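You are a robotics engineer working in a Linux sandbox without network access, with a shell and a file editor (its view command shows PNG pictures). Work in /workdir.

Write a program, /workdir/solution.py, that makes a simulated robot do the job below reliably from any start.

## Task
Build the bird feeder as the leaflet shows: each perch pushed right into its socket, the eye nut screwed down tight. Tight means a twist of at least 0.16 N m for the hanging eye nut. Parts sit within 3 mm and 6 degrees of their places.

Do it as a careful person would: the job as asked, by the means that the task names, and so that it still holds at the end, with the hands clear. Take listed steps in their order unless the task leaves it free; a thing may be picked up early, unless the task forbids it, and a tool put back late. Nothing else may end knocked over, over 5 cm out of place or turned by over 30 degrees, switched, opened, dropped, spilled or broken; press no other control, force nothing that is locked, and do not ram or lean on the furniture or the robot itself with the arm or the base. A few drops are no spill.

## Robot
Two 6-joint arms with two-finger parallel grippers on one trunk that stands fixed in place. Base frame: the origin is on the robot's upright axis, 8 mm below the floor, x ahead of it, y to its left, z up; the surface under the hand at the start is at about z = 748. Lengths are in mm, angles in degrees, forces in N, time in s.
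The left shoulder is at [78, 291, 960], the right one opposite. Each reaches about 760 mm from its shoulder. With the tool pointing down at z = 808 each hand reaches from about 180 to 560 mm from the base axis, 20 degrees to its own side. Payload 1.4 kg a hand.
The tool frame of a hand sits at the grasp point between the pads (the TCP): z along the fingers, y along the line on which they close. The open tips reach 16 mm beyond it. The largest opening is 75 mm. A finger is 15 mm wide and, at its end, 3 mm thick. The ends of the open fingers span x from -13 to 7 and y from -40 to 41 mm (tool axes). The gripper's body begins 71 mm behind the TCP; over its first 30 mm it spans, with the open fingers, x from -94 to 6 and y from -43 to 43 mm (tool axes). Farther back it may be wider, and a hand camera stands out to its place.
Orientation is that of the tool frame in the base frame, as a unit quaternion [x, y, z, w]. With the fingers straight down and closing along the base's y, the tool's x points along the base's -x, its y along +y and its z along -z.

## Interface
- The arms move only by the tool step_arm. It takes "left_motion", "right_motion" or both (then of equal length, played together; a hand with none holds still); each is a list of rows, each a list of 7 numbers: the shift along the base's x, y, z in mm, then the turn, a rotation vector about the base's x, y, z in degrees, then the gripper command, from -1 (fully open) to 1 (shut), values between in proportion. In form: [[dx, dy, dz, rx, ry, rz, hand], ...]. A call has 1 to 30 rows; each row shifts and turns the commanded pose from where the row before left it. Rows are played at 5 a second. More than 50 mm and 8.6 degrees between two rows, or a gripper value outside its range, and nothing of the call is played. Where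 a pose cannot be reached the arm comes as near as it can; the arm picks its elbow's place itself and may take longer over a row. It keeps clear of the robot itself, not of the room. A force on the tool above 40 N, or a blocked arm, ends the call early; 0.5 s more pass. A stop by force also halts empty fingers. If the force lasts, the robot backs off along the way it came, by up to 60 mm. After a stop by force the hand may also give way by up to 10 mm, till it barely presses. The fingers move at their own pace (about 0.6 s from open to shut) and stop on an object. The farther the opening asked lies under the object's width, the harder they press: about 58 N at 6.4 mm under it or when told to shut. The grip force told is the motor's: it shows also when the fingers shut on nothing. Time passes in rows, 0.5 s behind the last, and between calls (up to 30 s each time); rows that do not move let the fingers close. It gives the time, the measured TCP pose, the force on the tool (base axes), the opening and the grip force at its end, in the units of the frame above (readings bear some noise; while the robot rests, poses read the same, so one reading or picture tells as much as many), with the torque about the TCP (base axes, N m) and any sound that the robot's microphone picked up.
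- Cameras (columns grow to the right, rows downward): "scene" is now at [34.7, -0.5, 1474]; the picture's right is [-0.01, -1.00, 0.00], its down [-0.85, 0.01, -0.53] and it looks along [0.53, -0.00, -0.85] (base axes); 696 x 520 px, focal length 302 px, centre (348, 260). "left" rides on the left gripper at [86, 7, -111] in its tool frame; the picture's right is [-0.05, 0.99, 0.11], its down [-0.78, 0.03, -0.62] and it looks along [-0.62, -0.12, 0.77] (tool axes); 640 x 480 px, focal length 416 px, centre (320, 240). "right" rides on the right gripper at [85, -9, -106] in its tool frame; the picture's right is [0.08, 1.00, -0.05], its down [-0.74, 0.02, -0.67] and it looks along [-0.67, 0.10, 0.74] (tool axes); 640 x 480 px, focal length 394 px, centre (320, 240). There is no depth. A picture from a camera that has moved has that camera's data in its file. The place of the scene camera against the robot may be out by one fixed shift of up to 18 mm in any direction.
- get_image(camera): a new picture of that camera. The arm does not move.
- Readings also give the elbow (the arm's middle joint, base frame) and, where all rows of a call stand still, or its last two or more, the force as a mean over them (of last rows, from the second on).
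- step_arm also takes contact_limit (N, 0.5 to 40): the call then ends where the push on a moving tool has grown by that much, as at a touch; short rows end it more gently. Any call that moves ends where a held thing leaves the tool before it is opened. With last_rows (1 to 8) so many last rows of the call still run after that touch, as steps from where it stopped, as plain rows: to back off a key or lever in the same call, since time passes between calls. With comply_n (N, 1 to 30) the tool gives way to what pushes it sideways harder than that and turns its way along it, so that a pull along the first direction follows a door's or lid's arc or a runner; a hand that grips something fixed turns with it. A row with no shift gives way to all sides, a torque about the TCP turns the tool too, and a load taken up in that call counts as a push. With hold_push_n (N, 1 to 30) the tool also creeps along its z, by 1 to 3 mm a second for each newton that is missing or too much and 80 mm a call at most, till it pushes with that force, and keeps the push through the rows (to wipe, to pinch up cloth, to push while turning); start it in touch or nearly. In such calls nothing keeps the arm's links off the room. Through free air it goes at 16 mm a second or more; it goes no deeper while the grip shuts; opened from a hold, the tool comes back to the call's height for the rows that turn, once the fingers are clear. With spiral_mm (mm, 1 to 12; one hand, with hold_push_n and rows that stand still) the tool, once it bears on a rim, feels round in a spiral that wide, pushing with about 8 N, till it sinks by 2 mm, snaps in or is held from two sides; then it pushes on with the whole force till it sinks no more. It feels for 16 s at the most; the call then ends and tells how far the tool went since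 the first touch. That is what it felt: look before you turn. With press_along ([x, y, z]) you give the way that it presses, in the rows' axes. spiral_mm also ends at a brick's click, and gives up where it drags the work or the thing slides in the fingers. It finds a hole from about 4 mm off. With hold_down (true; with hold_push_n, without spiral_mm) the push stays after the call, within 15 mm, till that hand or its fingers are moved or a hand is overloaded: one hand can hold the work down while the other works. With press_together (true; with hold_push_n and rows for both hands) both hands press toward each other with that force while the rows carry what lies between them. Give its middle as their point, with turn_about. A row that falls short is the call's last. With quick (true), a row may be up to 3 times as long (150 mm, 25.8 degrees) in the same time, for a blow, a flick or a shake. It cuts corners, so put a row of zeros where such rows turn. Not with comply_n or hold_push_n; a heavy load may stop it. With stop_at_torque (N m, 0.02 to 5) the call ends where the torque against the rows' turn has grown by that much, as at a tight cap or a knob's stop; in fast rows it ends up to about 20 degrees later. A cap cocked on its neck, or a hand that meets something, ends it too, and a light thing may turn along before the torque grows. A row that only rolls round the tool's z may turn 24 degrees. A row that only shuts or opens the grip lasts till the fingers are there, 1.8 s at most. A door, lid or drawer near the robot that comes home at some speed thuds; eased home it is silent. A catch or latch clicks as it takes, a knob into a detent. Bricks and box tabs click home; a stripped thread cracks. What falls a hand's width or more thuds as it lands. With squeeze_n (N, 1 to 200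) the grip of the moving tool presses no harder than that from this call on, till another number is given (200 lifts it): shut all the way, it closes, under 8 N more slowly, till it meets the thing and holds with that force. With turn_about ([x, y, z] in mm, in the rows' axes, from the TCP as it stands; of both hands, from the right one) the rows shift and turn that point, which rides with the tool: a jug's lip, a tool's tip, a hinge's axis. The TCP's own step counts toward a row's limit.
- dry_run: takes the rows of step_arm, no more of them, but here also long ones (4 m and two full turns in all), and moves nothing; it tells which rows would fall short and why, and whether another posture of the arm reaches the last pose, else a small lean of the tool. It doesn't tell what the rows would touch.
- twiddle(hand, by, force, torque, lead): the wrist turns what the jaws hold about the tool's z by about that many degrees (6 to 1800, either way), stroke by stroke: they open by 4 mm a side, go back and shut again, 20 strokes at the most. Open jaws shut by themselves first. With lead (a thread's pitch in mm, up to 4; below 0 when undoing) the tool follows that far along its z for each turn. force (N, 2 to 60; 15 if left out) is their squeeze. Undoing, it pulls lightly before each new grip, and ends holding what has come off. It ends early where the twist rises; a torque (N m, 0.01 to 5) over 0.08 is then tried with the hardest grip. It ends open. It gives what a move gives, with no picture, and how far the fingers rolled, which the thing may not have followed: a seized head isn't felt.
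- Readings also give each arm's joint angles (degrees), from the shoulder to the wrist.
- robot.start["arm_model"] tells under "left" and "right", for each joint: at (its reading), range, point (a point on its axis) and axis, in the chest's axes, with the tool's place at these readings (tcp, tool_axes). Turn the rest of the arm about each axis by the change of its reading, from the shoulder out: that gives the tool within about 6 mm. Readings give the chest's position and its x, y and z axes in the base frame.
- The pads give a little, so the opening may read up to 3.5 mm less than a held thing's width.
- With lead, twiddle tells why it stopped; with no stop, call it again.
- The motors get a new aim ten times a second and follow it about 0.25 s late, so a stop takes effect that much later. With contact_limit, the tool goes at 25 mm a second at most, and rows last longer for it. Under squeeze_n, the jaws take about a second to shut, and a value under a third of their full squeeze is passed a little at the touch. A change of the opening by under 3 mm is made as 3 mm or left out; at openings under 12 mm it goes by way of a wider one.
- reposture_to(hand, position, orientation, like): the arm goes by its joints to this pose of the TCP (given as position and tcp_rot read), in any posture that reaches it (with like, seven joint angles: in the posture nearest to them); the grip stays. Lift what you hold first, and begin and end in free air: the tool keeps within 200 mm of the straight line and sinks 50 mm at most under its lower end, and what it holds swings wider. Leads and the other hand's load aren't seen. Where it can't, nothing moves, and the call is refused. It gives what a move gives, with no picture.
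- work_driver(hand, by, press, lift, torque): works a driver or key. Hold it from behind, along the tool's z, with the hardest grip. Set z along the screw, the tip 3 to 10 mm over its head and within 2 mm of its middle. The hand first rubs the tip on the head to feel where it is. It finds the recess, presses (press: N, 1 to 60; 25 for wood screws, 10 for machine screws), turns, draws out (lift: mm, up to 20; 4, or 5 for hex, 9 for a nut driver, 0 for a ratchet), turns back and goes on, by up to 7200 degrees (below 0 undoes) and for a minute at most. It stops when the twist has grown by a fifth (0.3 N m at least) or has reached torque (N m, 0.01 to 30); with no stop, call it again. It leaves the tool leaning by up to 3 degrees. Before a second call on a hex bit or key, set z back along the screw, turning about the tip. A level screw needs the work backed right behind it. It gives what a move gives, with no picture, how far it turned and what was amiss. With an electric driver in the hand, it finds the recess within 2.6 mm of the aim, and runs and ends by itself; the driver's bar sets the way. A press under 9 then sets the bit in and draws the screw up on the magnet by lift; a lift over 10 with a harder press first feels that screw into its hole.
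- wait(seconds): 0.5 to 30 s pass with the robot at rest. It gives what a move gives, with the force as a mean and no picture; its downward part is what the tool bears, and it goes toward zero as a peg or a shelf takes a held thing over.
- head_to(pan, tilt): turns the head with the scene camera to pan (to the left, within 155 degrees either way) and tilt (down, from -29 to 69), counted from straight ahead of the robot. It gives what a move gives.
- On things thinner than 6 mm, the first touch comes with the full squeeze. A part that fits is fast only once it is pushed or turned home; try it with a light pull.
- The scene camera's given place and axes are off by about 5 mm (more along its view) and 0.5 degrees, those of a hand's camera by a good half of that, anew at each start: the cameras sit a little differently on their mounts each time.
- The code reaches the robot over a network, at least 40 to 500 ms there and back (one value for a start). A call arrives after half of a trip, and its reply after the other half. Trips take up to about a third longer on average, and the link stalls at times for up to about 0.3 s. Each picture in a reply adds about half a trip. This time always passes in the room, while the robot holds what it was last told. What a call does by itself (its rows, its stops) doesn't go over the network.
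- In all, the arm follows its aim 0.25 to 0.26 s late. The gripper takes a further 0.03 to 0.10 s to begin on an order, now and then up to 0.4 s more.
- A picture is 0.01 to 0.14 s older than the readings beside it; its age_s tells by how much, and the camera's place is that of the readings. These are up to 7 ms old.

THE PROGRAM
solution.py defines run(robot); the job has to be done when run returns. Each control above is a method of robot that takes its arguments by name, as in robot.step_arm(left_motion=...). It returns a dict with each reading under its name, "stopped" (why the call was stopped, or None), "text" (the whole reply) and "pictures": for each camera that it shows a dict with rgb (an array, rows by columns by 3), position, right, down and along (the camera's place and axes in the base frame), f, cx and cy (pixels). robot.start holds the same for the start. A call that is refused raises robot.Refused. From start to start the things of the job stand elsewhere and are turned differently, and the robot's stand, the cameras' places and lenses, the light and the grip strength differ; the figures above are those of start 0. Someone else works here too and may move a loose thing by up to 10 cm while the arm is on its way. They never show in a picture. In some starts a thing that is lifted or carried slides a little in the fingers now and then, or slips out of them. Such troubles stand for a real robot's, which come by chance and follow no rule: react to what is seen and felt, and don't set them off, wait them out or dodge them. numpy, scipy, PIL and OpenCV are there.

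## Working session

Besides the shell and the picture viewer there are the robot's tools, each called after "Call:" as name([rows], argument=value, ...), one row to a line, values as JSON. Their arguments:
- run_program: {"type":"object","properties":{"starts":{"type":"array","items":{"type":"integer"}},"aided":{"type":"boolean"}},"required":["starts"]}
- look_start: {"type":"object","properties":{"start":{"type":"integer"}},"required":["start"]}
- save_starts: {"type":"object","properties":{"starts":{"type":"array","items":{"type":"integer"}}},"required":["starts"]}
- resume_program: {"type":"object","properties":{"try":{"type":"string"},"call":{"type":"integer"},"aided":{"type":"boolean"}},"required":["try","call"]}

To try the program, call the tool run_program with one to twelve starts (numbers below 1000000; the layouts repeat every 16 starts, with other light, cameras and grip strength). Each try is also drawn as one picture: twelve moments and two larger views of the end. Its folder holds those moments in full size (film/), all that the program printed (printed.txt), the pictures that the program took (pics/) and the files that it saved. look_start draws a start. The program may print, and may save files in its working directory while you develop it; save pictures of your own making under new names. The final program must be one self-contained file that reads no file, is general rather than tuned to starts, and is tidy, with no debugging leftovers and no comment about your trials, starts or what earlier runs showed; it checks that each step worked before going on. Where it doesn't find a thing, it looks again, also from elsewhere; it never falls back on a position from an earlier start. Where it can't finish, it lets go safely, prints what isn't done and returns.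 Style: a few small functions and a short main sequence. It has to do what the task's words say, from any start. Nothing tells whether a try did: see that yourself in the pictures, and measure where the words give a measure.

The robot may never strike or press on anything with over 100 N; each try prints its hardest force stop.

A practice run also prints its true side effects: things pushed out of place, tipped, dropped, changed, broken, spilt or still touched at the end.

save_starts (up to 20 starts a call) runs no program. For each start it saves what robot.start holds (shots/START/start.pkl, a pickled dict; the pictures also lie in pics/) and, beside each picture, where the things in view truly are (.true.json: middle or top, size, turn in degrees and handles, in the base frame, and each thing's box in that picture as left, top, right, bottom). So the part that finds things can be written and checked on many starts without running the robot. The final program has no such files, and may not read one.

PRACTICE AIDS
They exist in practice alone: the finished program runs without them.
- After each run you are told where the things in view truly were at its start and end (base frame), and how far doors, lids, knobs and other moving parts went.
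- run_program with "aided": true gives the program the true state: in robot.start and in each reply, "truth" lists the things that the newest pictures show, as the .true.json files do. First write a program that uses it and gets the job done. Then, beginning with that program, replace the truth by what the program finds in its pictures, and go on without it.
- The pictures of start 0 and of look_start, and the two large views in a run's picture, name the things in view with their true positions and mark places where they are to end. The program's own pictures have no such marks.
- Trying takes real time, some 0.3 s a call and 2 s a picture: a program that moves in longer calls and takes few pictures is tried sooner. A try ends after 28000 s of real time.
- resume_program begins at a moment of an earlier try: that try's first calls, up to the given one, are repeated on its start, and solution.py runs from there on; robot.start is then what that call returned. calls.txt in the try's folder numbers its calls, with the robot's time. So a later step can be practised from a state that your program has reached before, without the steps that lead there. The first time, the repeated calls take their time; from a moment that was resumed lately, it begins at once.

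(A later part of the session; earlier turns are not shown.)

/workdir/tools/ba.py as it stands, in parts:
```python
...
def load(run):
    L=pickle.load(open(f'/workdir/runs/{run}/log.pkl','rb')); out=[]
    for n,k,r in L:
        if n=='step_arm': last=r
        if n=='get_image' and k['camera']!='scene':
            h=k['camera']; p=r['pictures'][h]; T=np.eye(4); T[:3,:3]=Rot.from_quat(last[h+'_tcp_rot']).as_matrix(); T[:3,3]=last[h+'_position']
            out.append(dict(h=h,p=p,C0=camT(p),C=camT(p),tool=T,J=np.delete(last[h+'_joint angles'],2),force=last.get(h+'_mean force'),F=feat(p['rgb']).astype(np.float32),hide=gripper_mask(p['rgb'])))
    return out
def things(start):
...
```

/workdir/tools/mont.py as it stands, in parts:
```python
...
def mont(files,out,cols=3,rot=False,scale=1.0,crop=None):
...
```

Call:
run_program(starts=[0,1,2,3,4,5,6,7,8,9,10,11], aided=true)

```text
start 0: the program ran to its end; ended at 45 s after 34 calls; force stops 0; side effects: none; picture: runs/027_start0/film.png
truly, at the start (base frame, mm): feeder base middle [489.0, 36.0, 872.0], turned -95.0 degrees; seed cone middle [506.0, 286.0, 766.0], turned -88.0 degrees; port ring middle [655.0, 134.0, 777.0], turned 169.0 degrees; wooden perch middle [252.0, -49.0, 765.0], turned 51.0 degrees; wooden perch middle [282.0, -73.0, 765.0], turned 56.0 degrees; seed tube middle [401.0, 169.0, 773.0], turned -105.0 degrees; port ring middle [740.0, 235.0, 777.0], turned 173.0 degrees; wooden perch middle [311.0, -97.0, 765.0], turned 56.0 degrees; wooden perch middle [341.0, -120.0, 765.0], turned -129.0 degrees; seed tube middle [605.0, 255.0, 773.0], turned -61.0 degrees; tube lid middle [260.0, -266.0, 760.0], turned -158.0 degrees; rain roof middle [444.0, -171.0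, 766.0], turned -118.0 degrees; hanging eye nut middle [365.0, -301.0, 756.0], turned 71.0 degrees; perch rest middle [297.0, -85.0, 756.0], turned -129.0 degrees
truly, at the end (base frame, mm): feeder base middle [489.0, 36.0, 872.0], turned -95.0 degrees; seed cone middle [506.0, 286.0, 766.0], turned -88.0 degrees; port ring middle [655.0, 134.0, 777.0], turned 169.0 degrees; wooden perch middle [252.0, -49.0, 765.0], turned 51.0 degrees; wooden perch middle [282.0, -73.0, 765.0], turned 56.0 degrees; seed tube middle [401.0, 169.0, 773.0], turned -105.0 degrees; port ring middle [740.0, 235.0, 777.0], turned 173.0 degrees; wooden perch middle [311.0, -97.0, 765.0], turned 56.0 degrees; wooden perch middle [341.0, -120.0, 765.0], turned -129.0 degrees; seed tube middle [605.0, 255.0, 773.0], turned -61.0 degrees; tube lid middle [260.0, -266.0, 760.0], turned -158.0 degrees; rain roof middle [444.0, -171.0, 766.0], turned -118.0 degrees; hanging eye nut middle [365.0, -301.0, 756.0], turned 71.0 degrees

start 1: the program ran to its end; ended at 55 s after 34 calls; force stops 0; side effects: none; picture: runs/027_start1/film.png
truly, at the start (base frame, mm): feeder base middle [434.0, 95.0, 861.0], turned -92.0 degrees; seed cone middle [541.0, 338.0, 759.0], turned 156.0 degrees; port ring middle [755.0, 127.0, 770.0], turned 33.0 degrees; wooden perch middle [308.0, -173.0, 758.0], turned 52.0 degrees; wooden perch middle [338.0, -197.0, 758.0], turned -128.0 degrees; seed tube middle [554.0, -6.0, 767.0], turned -105.0 degrees; port ring middle [677.0, 252.0, 770.0], turned 76.0 degrees; wooden perch middle [368.0, -220.0, 758.0], turned -128.0 degrees; wooden perch middle [398.0, -243.0, 758.0], turned -128.0 degrees; seed tube middle [661.0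, 49.0, 767.0], turned 75.0 degrees; tube lid middle [248.0, -391.0, 754.0], turned -1.0 degrees; rain roof middle [537.0, -166.0, 760.0], turned -12.0 degrees; hanging eye nut middle [493.0, -286.0, 750.0], turned 129.0 degrees; perch rest middle [353.0, -208.0, 750.0], turned -128.0 degrees
truly, at the end (base frame, mm): feeder base middle [434.0, 95.0, 861.0], turned -92.0 degrees; seed cone middle [541.0, 338.0, 759.0], turned 156.0 degrees; port ring middle [755.0, 127.0, 770.0], turned 33.0 degrees; wooden perch middle [308.0, -173.0, 758.0], turned 52.0 degrees; wooden perch middle [338.0, -197.0, 758.0], turned -128.0 degrees; seed tube middle [554.0, -6.0, 767.0], turned -105.0 degrees; port ring middle [677.0, 252.0, 770.0], turned 76.0 degrees; wooden perch middle [368.0, -220.0, 758.0], turned -128.0 degrees; wooden perch middle [398.0, -243.0, 758.0], turned -128.0 degrees; seed tube middle [661.0, 49.0, 767.0], turned 75.0 degrees; tube lid middle [248.0, -391.0, 754.0], turned -1.0 degrees; rain roof middle [537.0, -166.0, 760.0], turned -12.0 degrees; hanging eye nut middle [493.0, -286.0, 750.0], turned 129.0 degrees

start 2: the program ran to its end; ended at 59 s after 34 calls; force stops 0; side effects: none; picture: runs/027_start2/film.png
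truly, at the start (base frame, mm): feeder base middle [492.0, 113.0, 861.0], turned 3.0 degrees; seed cone middle [430.0, 407.0, 757.0], turned -165.0 degrees; port ring middle [544.0, 505.0, 768.0], turned 66.0 degrees; wooden perch middle [431.0, -48.0, 755.0], turned 104.0 degrees; wooden perch middle [465.0, -30.0, 755.0], turned 99.0 degrees; seed tube middle [367.0, 202.0, 764.0], turned -98.0 degrees; port ring middle [575.0, 369.0, 768.0], turned -57.0 degrees; wooden perch middle [498.0, -12.0, 754.0], turned 88.0 degrees; wooden perch middle [537.0, -19.0, 755.0], turned 99.0 degrees; seed tube middle [563.0, -261.0, 764.0], turned -146.0 degrees; tube lid middle [471.0, 269.0, 751.0], turned 9.0 degrees; rain roof middle [638.0, -26.0, 757.0], turned -87.0 degrees; hanging eye nut middle [574.0, -158.0, 747.0], turned -18.0 degrees; perch rest middle [483.0, -28.0, 747.0], turned -81.0 degrees
truly, at the end (base frame, mm): feeder base middle [492.0, 113.0, 861.0], turned 3.0 degrees; seed cone middle [430.0, 407.0, 757.0], turned -165.0 degrees; port ring middle [544.0, 505.0, 768.0], turned 66.0 degrees; wooden perch middle [431.0, -48.0, 755.0], turned 104.0 degrees; wooden perch middle [465.0, -30.0, 755.0], turned 99.0 degrees; seed tube middle [367.0, 202.0, 764.0], turned -98.0 degrees; port ring middle [575.0, 369.0, 768.0], turned -57.0 degrees; wooden perch middle [498.0, -12.0, 754.0], turned 88.0 degrees; wooden perch middle [537.0, -19.0, 755.0], turned 99.0 degrees; seed tube middle [563.0, -261.0, 764.0], turned -146.0 degrees; tube lid middle [471.0, 269.0, 751.0], turned 9.0 degrees; rain roof middle [638.0, -26.0, 757.0], turned -87.0 degrees; hanging eye nut middle [574.0, -158.0, 747.0], turned -18.0 degrees

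start 3: the program ran to its end; ended at 43 s after 34 calls; force stops 0; side effects: none; picture: runs/027_start3/film.png
truly, at the start (base frame, mm): feeder base middle [528.0, 56.0, 877.0], turned 102.0 degrees; seed cone middle [348.0, 401.0, 766.0], turned 148.0 degrees; port ring middle [538.0, 329.0, 778.0], turned 7.0 degrees; wooden perch middle [415.0, -125.0, 763.0], turned -93.0 degrees; wooden perch middle [452.0, -127.0, 763.0], turned 87.0 degrees; seed tube middle [483.0, 235.0, 774.0], turned 26.0 degrees; port ring middle [490.0, 419.0, 778.0], turned 49.0 degrees; wooden perch middle [489.0, -129.0, 763.0], turned -93.0 degrees; wooden perch middle [527.0, -131.0, 763.0], turned -91.0 degrees; seed tube middle [445.0, 526.0, 774.0], turned -17.0 degrees; tube lid middle [607.0, -241.0, 760.0], turned -165.0 degrees; rain roof middle [435.0, -279.0, 767.0], turned 172.0 degrees; hanging eye nut middle [601.0, -124.0, 756.0], turned -21.0 degrees; perch rest middle [471.0, -128.0, 755.0], turned -93.0 degrees
truly, at the end (base frame, mm): feeder base middle [528.0, 56.0, 877.0], turned 102.0 degrees; seed cone middle [348.0, 401.0, 766.0], turned 148.0 degrees; port ring middle [538.0, 329.0, 778.0], turned 7.0 degrees; wooden perch middle [415.0, -125.0, 763.0], turned -93.0 degrees; wooden perch middle [452.0, -127.0, 763.0], turned 87.0 degrees; seed tube middle [483.0, 235.0, 774.0], turned 26.0 degrees; port ring middle [490.0, 419.0, 778.0], turned 49.0 degrees; wooden perch middle [489.0, -129.0, 763.0], turned -93.0 degrees; wooden perch middle [527.0, -131.0, 763.0], turned -91.0 degrees; seed tube middle [445.0, 526.0, 774.0], turned -17.0 degrees; tube lid middle [607.0, -241.0, 760.0], turned -165.0 degrees; rain roof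 middle [435.0, -279.0, 767.0], turned 172.0 degrees; hanging eye nut middle [601.0, -124.0, 756.0], turned -21.0 degrees

start 4: the program ran to its end; ended at 50 s after 34 calls; force stops 0; side effects: none; picture: runs/027_start4/film.png
truly, at the start (base frame, mm): feeder base middle [366.0, 108.0, 860.0], turned 155.0 degrees; seed cone middle [290.0, 362.0, 759.0], turned -154.0 degrees; port ring middle [401.0, 233.0, 770.0], turned 10.0 degrees; wooden perch middle [289.0, -93.0, 758.0], turned -91.0 degrees; wooden perch middle [327.0, -93.0, 758.0], turned 90.0 degrees; seed tube middle [410.0, 338.0, 766.0], turned -41.0 degrees; port ring middle [543.0, 163.0, 770.0], turned -8.0 degrees; wooden perch middle [366.0, -93.0, 758.0], turned 90.0 degrees; wooden perch middle [405.0, -93.0, 758.0], turned -90.0 degrees; seed tube middle [378.0, 466.0, 766.0], turned -98.0 degrees; tube lid middle [334.0, -221.0, 753.0], turned -171.0 degrees; rain roof middle [551.0, -13.0, 759.0], turned 153.0 degrees; hanging eye nut middle [498.0, -200.0, 749.0], turned 50.0 degrees; perch rest middle [347.0, -93.0, 750.0], turned -90.0 degrees
truly, at the end (base frame, mm): feeder base middle [366.0, 108.0, 860.0], turned 155.0 degrees; seed cone middle [290.0, 362.0, 759.0], turned -154.0 degrees; port ring middle [401.0, 233.0, 770.0], turned 10.0 degrees; wooden perch middle [289.0, -93.0, 758.0], turned -91.0 degrees; wooden perch middle [327.0, -93.0, 758.0], turned 90.0 degrees; seed tube middle [410.0, 338.0, 766.0], turned -41.0 degrees; port ring middle [543.0, 163.0, 770.0], turned -8.0 degrees; wooden perch middle [366.0, -93.0, 758.0], turned 90.0 degrees; wooden perch middle [405.0, -93.0, 758.0], turned -90.0 degrees; seed tube middle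 [378.0, 466.0, 766.0], turned -98.0 degrees; tube lid middle [334.0, -221.0, 753.0], turned -171.0 degrees; rain roof middle [551.0, -13.0, 759.0], turned 153.0 degrees; hanging eye nut middle [498.0, -200.0, 749.0], turned 50.0 degrees

start 5: the program ran to its end; ended at 59 s after 34 calls; force stops 0; side effects: none; picture: runs/027_start5/film.png
truly, at the start (base frame, mm): feeder base middle [456.0, -102.0, 863.0], turned 160.0 degrees; seed cone middle [420.0, 133.0, 754.0], turned -34.0 degrees; port ring middle [641.0, 149.0, 766.0], turned -70.0 degrees; wooden perch middle [374.0, -235.0, 753.0], turned 83.0 degrees; wooden perch middle [408.0, -240.0, 753.0], turned -101.0 degrees; seed tube middle [577.0, 6.0, 762.0], turned 85.0 degrees; port ring middle [702.0, -70.0, 766.0], turned 54.0 degrees; wooden perch middle [442.0, -244.0, 753.0], turned 83.0 degrees; wooden perch middle [476.0, -249.0, 753.0], turned 86.0 degrees; seed tube middle [454.0, 275.0, 762.0], turned -53.0 degrees; tube lid middle [640.0, -408.0, 748.0], turned -140.0 degrees; rain roof middle [621.0, -209.0, 755.0], turned -7.0 degrees; hanging eye nut middle [508.0, -394.0, 744.0], turned -52.0 degrees; perch rest middle [425.0, -242.0, 744.0], turned -97.0 degrees
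truly, at the end (base frame, mm): feeder base middle [456.0, -102.0, 863.0], turned 160.0 degrees; seed cone middle [420.0, 133.0, 754.0], turned -34.0 degrees; port ring middle [641.0, 149.0, 766.0], turned -70.0 degrees; wooden perch middle [374.0, -235.0, 753.0], turned 83.0 degrees; wooden perch middle [408.0, -240.0, 753.0], turned -101.0 degrees; seed tube middle [577.0, 6.0, 762.0], turned 85.0 degrees; port ring middle [702.0, -70.0, 766.0], turned 54.0 degrees; wooden perch middle [442.0, -244.0, 753.0], turned 83.0 degrees; wooden perch middle [476.0, -249.0, 753.0], turned 86.0 degrees; seed tube middle [454.0, 275.0, 762.0], turned -53.0 degrees; tube lid middle [640.0, -408.0, 748.0], turned -140.0 degrees; rain roof middle [621.0, -209.0, 755.0], turned -7.0 degrees; hanging eye nut middle [508.0, -394.0, 744.0], turned -52.0 degrees

start 6: the program ran to its end; ended at 44 s after 34 calls; force stops 0; side effects: none; picture: runs/027_start6/film.png
truly, at the start (base frame, mm): feeder base middle [468.0, 106.0, 863.0], turned -19.0 degrees; seed cone middle [470.0, 240.0, 761.0], turned 110.0 degrees; port ring middle [494.0, 347.0, 772.0], turned -8.0 degrees; wooden perch middle [367.0, -160.0, 760.0], turned 83.0 degrees; wooden perch middle [406.0, -157.0, 760.0], turned 83.0 degrees; seed tube middle [371.0, 282.0, 768.0], turned 53.0 degrees; port ring middle [569.0, 298.0, 772.0], turned -104.0 degrees; wooden perch middle [442.0, -161.0, 760.0], turned -97.0 degrees; wooden perch middle [478.0, -165.0, 760.0], turned -97.0 degrees; seed tube middle [388.0, 447.0, 768.0], turned 16.0 degrees; tube lid middle [482.0, -275.0, 756.0], turned -40.0 degrees; rain roof middle [588.0, -110.0, 761.0], turned -44.0 degrees; hanging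 eye nut middle [706.0, -214.0, 752.0], turned -15.0 degrees; perch rest middle [424.0, -159.0, 752.0], turned -97.0 degrees
truly, at the end (base frame, mm): feeder base middle [468.0, 106.0, 863.0], turned -19.0 degrees; seed cone middle [470.0, 240.0, 761.0], turned 110.0 degrees; port ring middle [494.0, 347.0, 772.0], turned -8.0 degrees; wooden perch middle [367.0, -160.0, 760.0], turned 83.0 degrees; wooden perch middle [406.0, -157.0, 760.0], turned 83.0 degrees; seed tube middle [371.0, 282.0, 768.0], turned 53.0 degrees; port ring middle [569.0, 298.0, 772.0], turned -104.0 degrees; wooden perch middle [442.0, -161.0, 760.0], turned -97.0 degrees; wooden perch middle [478.0, -165.0, 760.0], turned -97.0 degrees; seed tube middle [388.0, 447.0, 768.0], turned 16.0 degrees; tube lid middle [482.0, -275.0, 756.0], turned -40.0 degrees; rain roof middle [588.0, -110.0, 761.0], turned -44.0 degrees; hanging eye nut middle [706.0, -214.0, 752.0], turned -15.0 degrees

start 7: the program ran to its end; ended at 47 s after 34 calls; force stops 0; side effects: none; picture: runs/027_start7/film.png
truly, at the start (base frame, mm): feeder base middle [504.0, -155.0, 858.0], turned -117.0 degrees; seed cone middle [341.0, -185.0, 756.0], turned -103.0 degrees; port ring middle [480.0, 239.0, 768.0], turned -62.0 degrees; wooden perch middle [336.0, -286.0, 756.0], turned 77.0 degrees; wooden perch middle [369.0, -294.0, 756.0], turned 77.0 degrees; seed tube middle [692.0, -189.0, 764.0], turned 159.0 degrees; port ring middle [686.0, 81.0, 768.0], turned 63.0 degrees; wooden perch middle [402.0, -301.0, 756.0], turned 74.0 degrees; wooden perch middle [435.0, -309.0, 756.0], turned 77.0 degrees; seed tube middle [487.0, 60.0, 764.0], turned 119.0 degrees; tube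 lid middle [536.0, -495.0, 751.0], turned 65.0 degrees; rain roof middle [583.0, -313.0, 757.0], turned 179.0 degrees; hanging eye nut middle [380.0, -392.0, 747.0], turned 102.0 degrees; perch rest middle [385.0, -297.0, 748.0], turned -103.0 degrees
truly, at the end (base frame, mm): feeder base middle [504.0, -155.0, 858.0], turned -117.0 degrees; seed cone middle [341.0, -185.0, 756.0], turned -103.0 degrees; port ring middle [480.0, 239.0, 768.0], turned -62.0 degrees; wooden perch middle [336.0, -286.0, 756.0], turned 77.0 degrees; wooden perch middle [369.0, -294.0, 756.0], turned 77.0 degrees; seed tube middle [692.0, -189.0, 764.0], turned 159.0 degrees; port ring middle [686.0, 81.0, 768.0], turned 63.0 degrees; wooden perch middle [402.0, -301.0, 756.0], turned 74.0 degrees; wooden perch middle [435.0, -309.0, 756.0], turned 77.0 degrees; seed tube middle [487.0, 60.0, 764.0], turned 119.0 degrees; tube lid middle [536.0, -495.0, 751.0], turned 65.0 degrees; rain roof middle [583.0, -313.0, 757.0], turned 179.0 degrees; hanging eye nut middle [380.0, -392.0, 747.0], turned 102.0 degrees

start 8: the program ran to its end; ended at 42 s after 34 calls; force stops 0; side effects: none; picture: runs/027_start8/film.png
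truly, at the start (base frame, mm): feeder base middle [534.0, -105.0, 878.0], turned -14.0 degrees; seed cone middle [387.0, 74.0, 767.0], turned -107.0 degrees; port ring middle [477.0, 95.0, 779.0], turned -38.0 degrees; wooden perch middle [327.0, -226.0, 765.0], turned 76.0 degrees; wooden perch middle [360.0, -235.0, 765.0], turned 76.0 degrees; seed tube middle [725.0, 28.0, 775.0], turned 140.0 degrees; port ring middle [523.0, 262.0, 779.0], turned 159.0 degrees; wooden perch middle [393.0, -243.0, 765.0], turned -107.0 degrees; wooden perch middle [426.0, -251.0, 765.0], turned 76.0 degrees; seed tube middle [477.0, 389.0, 775.0], turned -90.0 degrees; tube lid middle [321.0, -405.0, 761.0], turned -110.0 degrees; rain roof middle [562.0, -343.0, 767.0], turned -88.0 degrees; hanging eye nut middle [432.0, -337.0, 757.0], turned 95.0 degrees; perch rest middle [376.0, -239.0, 756.0], turned -104.0 degrees
truly, at the end (base frame, mm): feeder base middle [534.0, -105.0, 878.0], turned -14.0 degrees; seed cone middle [387.0, 74.0, 767.0], turned -107.0 degrees; port ring middle [477.0, 95.0, 779.0], turned -38.0 degrees; wooden perch middle [327.0, -226.0, 765.0], turned 76.0 degrees; wooden perch middle [360.0, -235.0, 765.0], turned 76.0 degrees; seed tube middle [725.0, 28.0, 775.0], turned 140.0 degrees; port ring middle [523.0, 262.0, 779.0], turned 159.0 degrees; wooden perch middle [393.0, -243.0, 765.0], turned -107.0 degrees; wooden perch middle [426.0, -251.0, 765.0], turned 76.0 degrees; seed tube middle [477.0, 389.0, 775.0], turned -90.0 degrees; tube lid middle [321.0, -405.0, 761.0], turned -110.0 degrees; rain roof middle [562.0, -343.0, 767.0], turned -88.0 degrees; hanging eye nut middle [432.0, -337.0, 757.0], turned 95.0 degrees

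start 9: the program ran to its end; ended at 57 s after 34 calls; force stops 0; side effects: none; picture: runs/027_start9/film.png
truly, at the start (base frame, mm): feeder base middle [607.0, -66.0, 869.0], turned 177.0 degrees; seed cone middle [458.0, 197.0, 764.0], turned 119.0 degrees; port ring middle [586.0, 106.0, 776.0], turned 92.0 degrees; wooden perch middle [357.0, -230.0, 762.0], turned -94.0 degrees; wooden perch middle [394.0, -232.0, 762.0], turned -94.0 degrees; seed tube middle [425.0, 69.0, 772.0], turned 18.0 degrees; port ring middle [651.0, 257.0, 776.0], turned -111.0 degrees; wooden perch middle [431.0, -235.0, 762.0], turned -91.0 degrees; wooden perch middle [469.0, -237.0, 762.0], turned -94.0 degrees; seed tube middle [493.0, 344.0, 772.0], turned 63.0 degrees; tube lid middle [439.0, -128.0, 759.0], turned 166.0 degrees; rain roof middle [583.0, -257.0, 765.0], turned -98.0 degrees; hanging eye nut middle [461.0, -367.0, 755.0], turned -15.0 degrees; perch rest middle [413.0, -233.0, 754.0], turned -94.0 degrees
truly, at the end (base frame, mm): feeder base middle [607.0, -66.0, 869.0], turned 177.0 degrees; seed cone middle [458.0, 197.0, 764.0], turned 119.0 degrees; port ring middle [586.0, 106.0, 776.0], turned 92.0 degrees; wooden perch middle [357.0, -230.0, 762.0], turned -94.0 degrees; wooden perch middle [394.0, -232.0, 762.0], turned -94.0 degrees; seed tube middle [425.0, 69.0, 772.0], turned 18.0 degrees; port ring middle [651.0, 257.0, 776.0], turned -111.0 degrees; wooden perch middle [431.0, -235.0, 762.0], turned -91.0 degrees; wooden perch middle [469.0, -237.0, 762.0], turned -94.0 degrees; seed tube middle [493.0, 344.0, 772.0], turned 63.0 degrees; tube lid middle [439.0, -128.0, 759.0], turned 166.0 degrees; rain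 roof middle [583.0, -257.0, 765.0], turned -98.0 degrees; hanging eye nut middle [461.0, -367.0, 755.0], turned -15.0 degrees

start 10: the program ran to its end; ended at 49 s after 34 calls; force stops 0; side effects: none; picture: runs/027_start10/film.png
truly, at the start (base frame, mm): feeder base middle [495.0, 115.0, 867.0], turned 114.0 degrees; seed cone middle [356.0, 462.0, 766.0], turned -29.0 degrees; port ring middle [686.0, 51.0, 777.0], turned 51.0 degrees; wooden perch middle [403.0, -45.0, 764.0], turned -73.0 degrees; wooden perch middle [437.0, -36.0, 764.0], turned 105.0 degrees; seed tube middle [612.0, 316.0, 773.0], turned -169.0 degrees; port ring middle [429.0, 323.0, 777.0], turned 169.0 degrees; wooden perch middle [471.0, -27.0, 764.0], turned -71.0 degrees; wooden perch middle [504.0, -17.0, 764.0], turned 105.0 degrees; seed tube middle [486.0, 415.0, 773.0], turned -74.0 degrees; tube lid middle [414.0, -273.0, 761.0], turned 38.0 degrees; rain roof middle [691.0, -199.0, 766.0], turned -82.0 degrees; hanging eye nut middle [684.0, -336.0, 757.0], turned -176.0 degrees; perch rest middle [454.0, -31.0, 756.0], turned -75.0 degrees
truly, at the end (base frame, mm): feeder base middle [495.0, 115.0, 867.0], turned 114.0 degrees; seed cone middle [356.0, 462.0, 766.0], turned -29.0 degrees; port ring middle [686.0, 51.0, 777.0], turned 51.0 degrees; wooden perch middle [403.0, -45.0, 764.0], turned -73.0 degrees; wooden perch middle [437.0, -36.0, 764.0], turned 105.0 degrees; seed tube middle [612.0, 316.0, 773.0], turned -169.0 degrees; port ring middle [429.0, 323.0, 777.0], turned 169.0 degrees; wooden perch middle [471.0, -27.0, 764.0], turned -71.0 degrees; wooden perch middle [504.0, -17.0, 764.0], turned 105.0 degrees; seed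 tube middle [486.0, 415.0, 773.0], turned -74.0 degrees; tube lid middle [414.0, -273.0, 761.0], turned 38.0 degrees; rain roof middle [691.0, -199.0, 766.0], turned -82.0 degrees; hanging eye nut middle [684.0, -336.0, 757.0], turned -176.0 degrees

start 11: the program ran to its end; ended at 43 s after 34 calls; force stops 0; side effects: none; picture: runs/027_start11/film.png
truly, at the start (base frame, mm): feeder base middle [592.0, 36.0, 853.0], turned -116.0 degrees; seed cone middle [345.0, -221.0, 748.0], turned 104.0 degrees; port ring middle [468.0, 162.0, 759.0], turned -27.0 degrees; wooden perch middle [366.0, -126.0, 747.0], turned 101.0 degrees; wooden perch middle [400.0, -119.0, 747.0], turned 101.0 degrees; seed tube middle [401.0, 297.0, 755.0], turned -80.0 degrees; port ring middle [509.0, 246.0, 759.0], turned -24.0 degrees; wooden perch middle [434.0, -113.0, 747.0], turned 101.0 degrees; wooden perch middle [468.0, -106.0, 747.0], turned -79.0 degrees; seed tube middle [438.0, 425.0, 755.0], turned -137.0 degrees; tube lid middle [682.0, 179.0, 743.0], turned -58.0 degrees; rain roof middle [605.0, -208.0, 749.0], turned -137.0 degrees; hanging eye nut middle [440.0, -309.0, 739.0], turned -7.0 degrees; perch rest middle [417.0, -116.0, 739.0], turned -79.0 degrees
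truly, at the end (base frame, mm): feeder base middle [592.0, 36.0, 853.0], turned -116.0 degrees; seed cone middle [345.0, -221.0, 748.0], turned 104.0 degrees; port ring middle [468.0, 162.0, 759.0], turned -27.0 degrees; wooden perch middle [366.0, -126.0, 747.0], turned 101.0 degrees; wooden perch middle [400.0, -119.0, 747.0], turned 101.0 degrees; seed tube middle [401.0, 297.0, 755.0], turned -80.0 degrees; port ring middle [509.0, 246.0, 759.0], turned -24.0 degrees; wooden perch middle [434.0, -113.0, 747.0], turned 101.0 degrees; wooden perch middle [468.0, -106.0, 747.0], turned -79.0 degrees; seed tube middle [438.0, 425.0, 755.0], turned -137.0 degrees; tube lid middle [682.0, 179.0, 743.0], turned -58.0 degrees; rain roof middle [605.0, -208.0, 749.0], turned -137.0 degrees; hanging eye nut middle [440.0, -309.0, 739.0], turned -7.0 degrees
```

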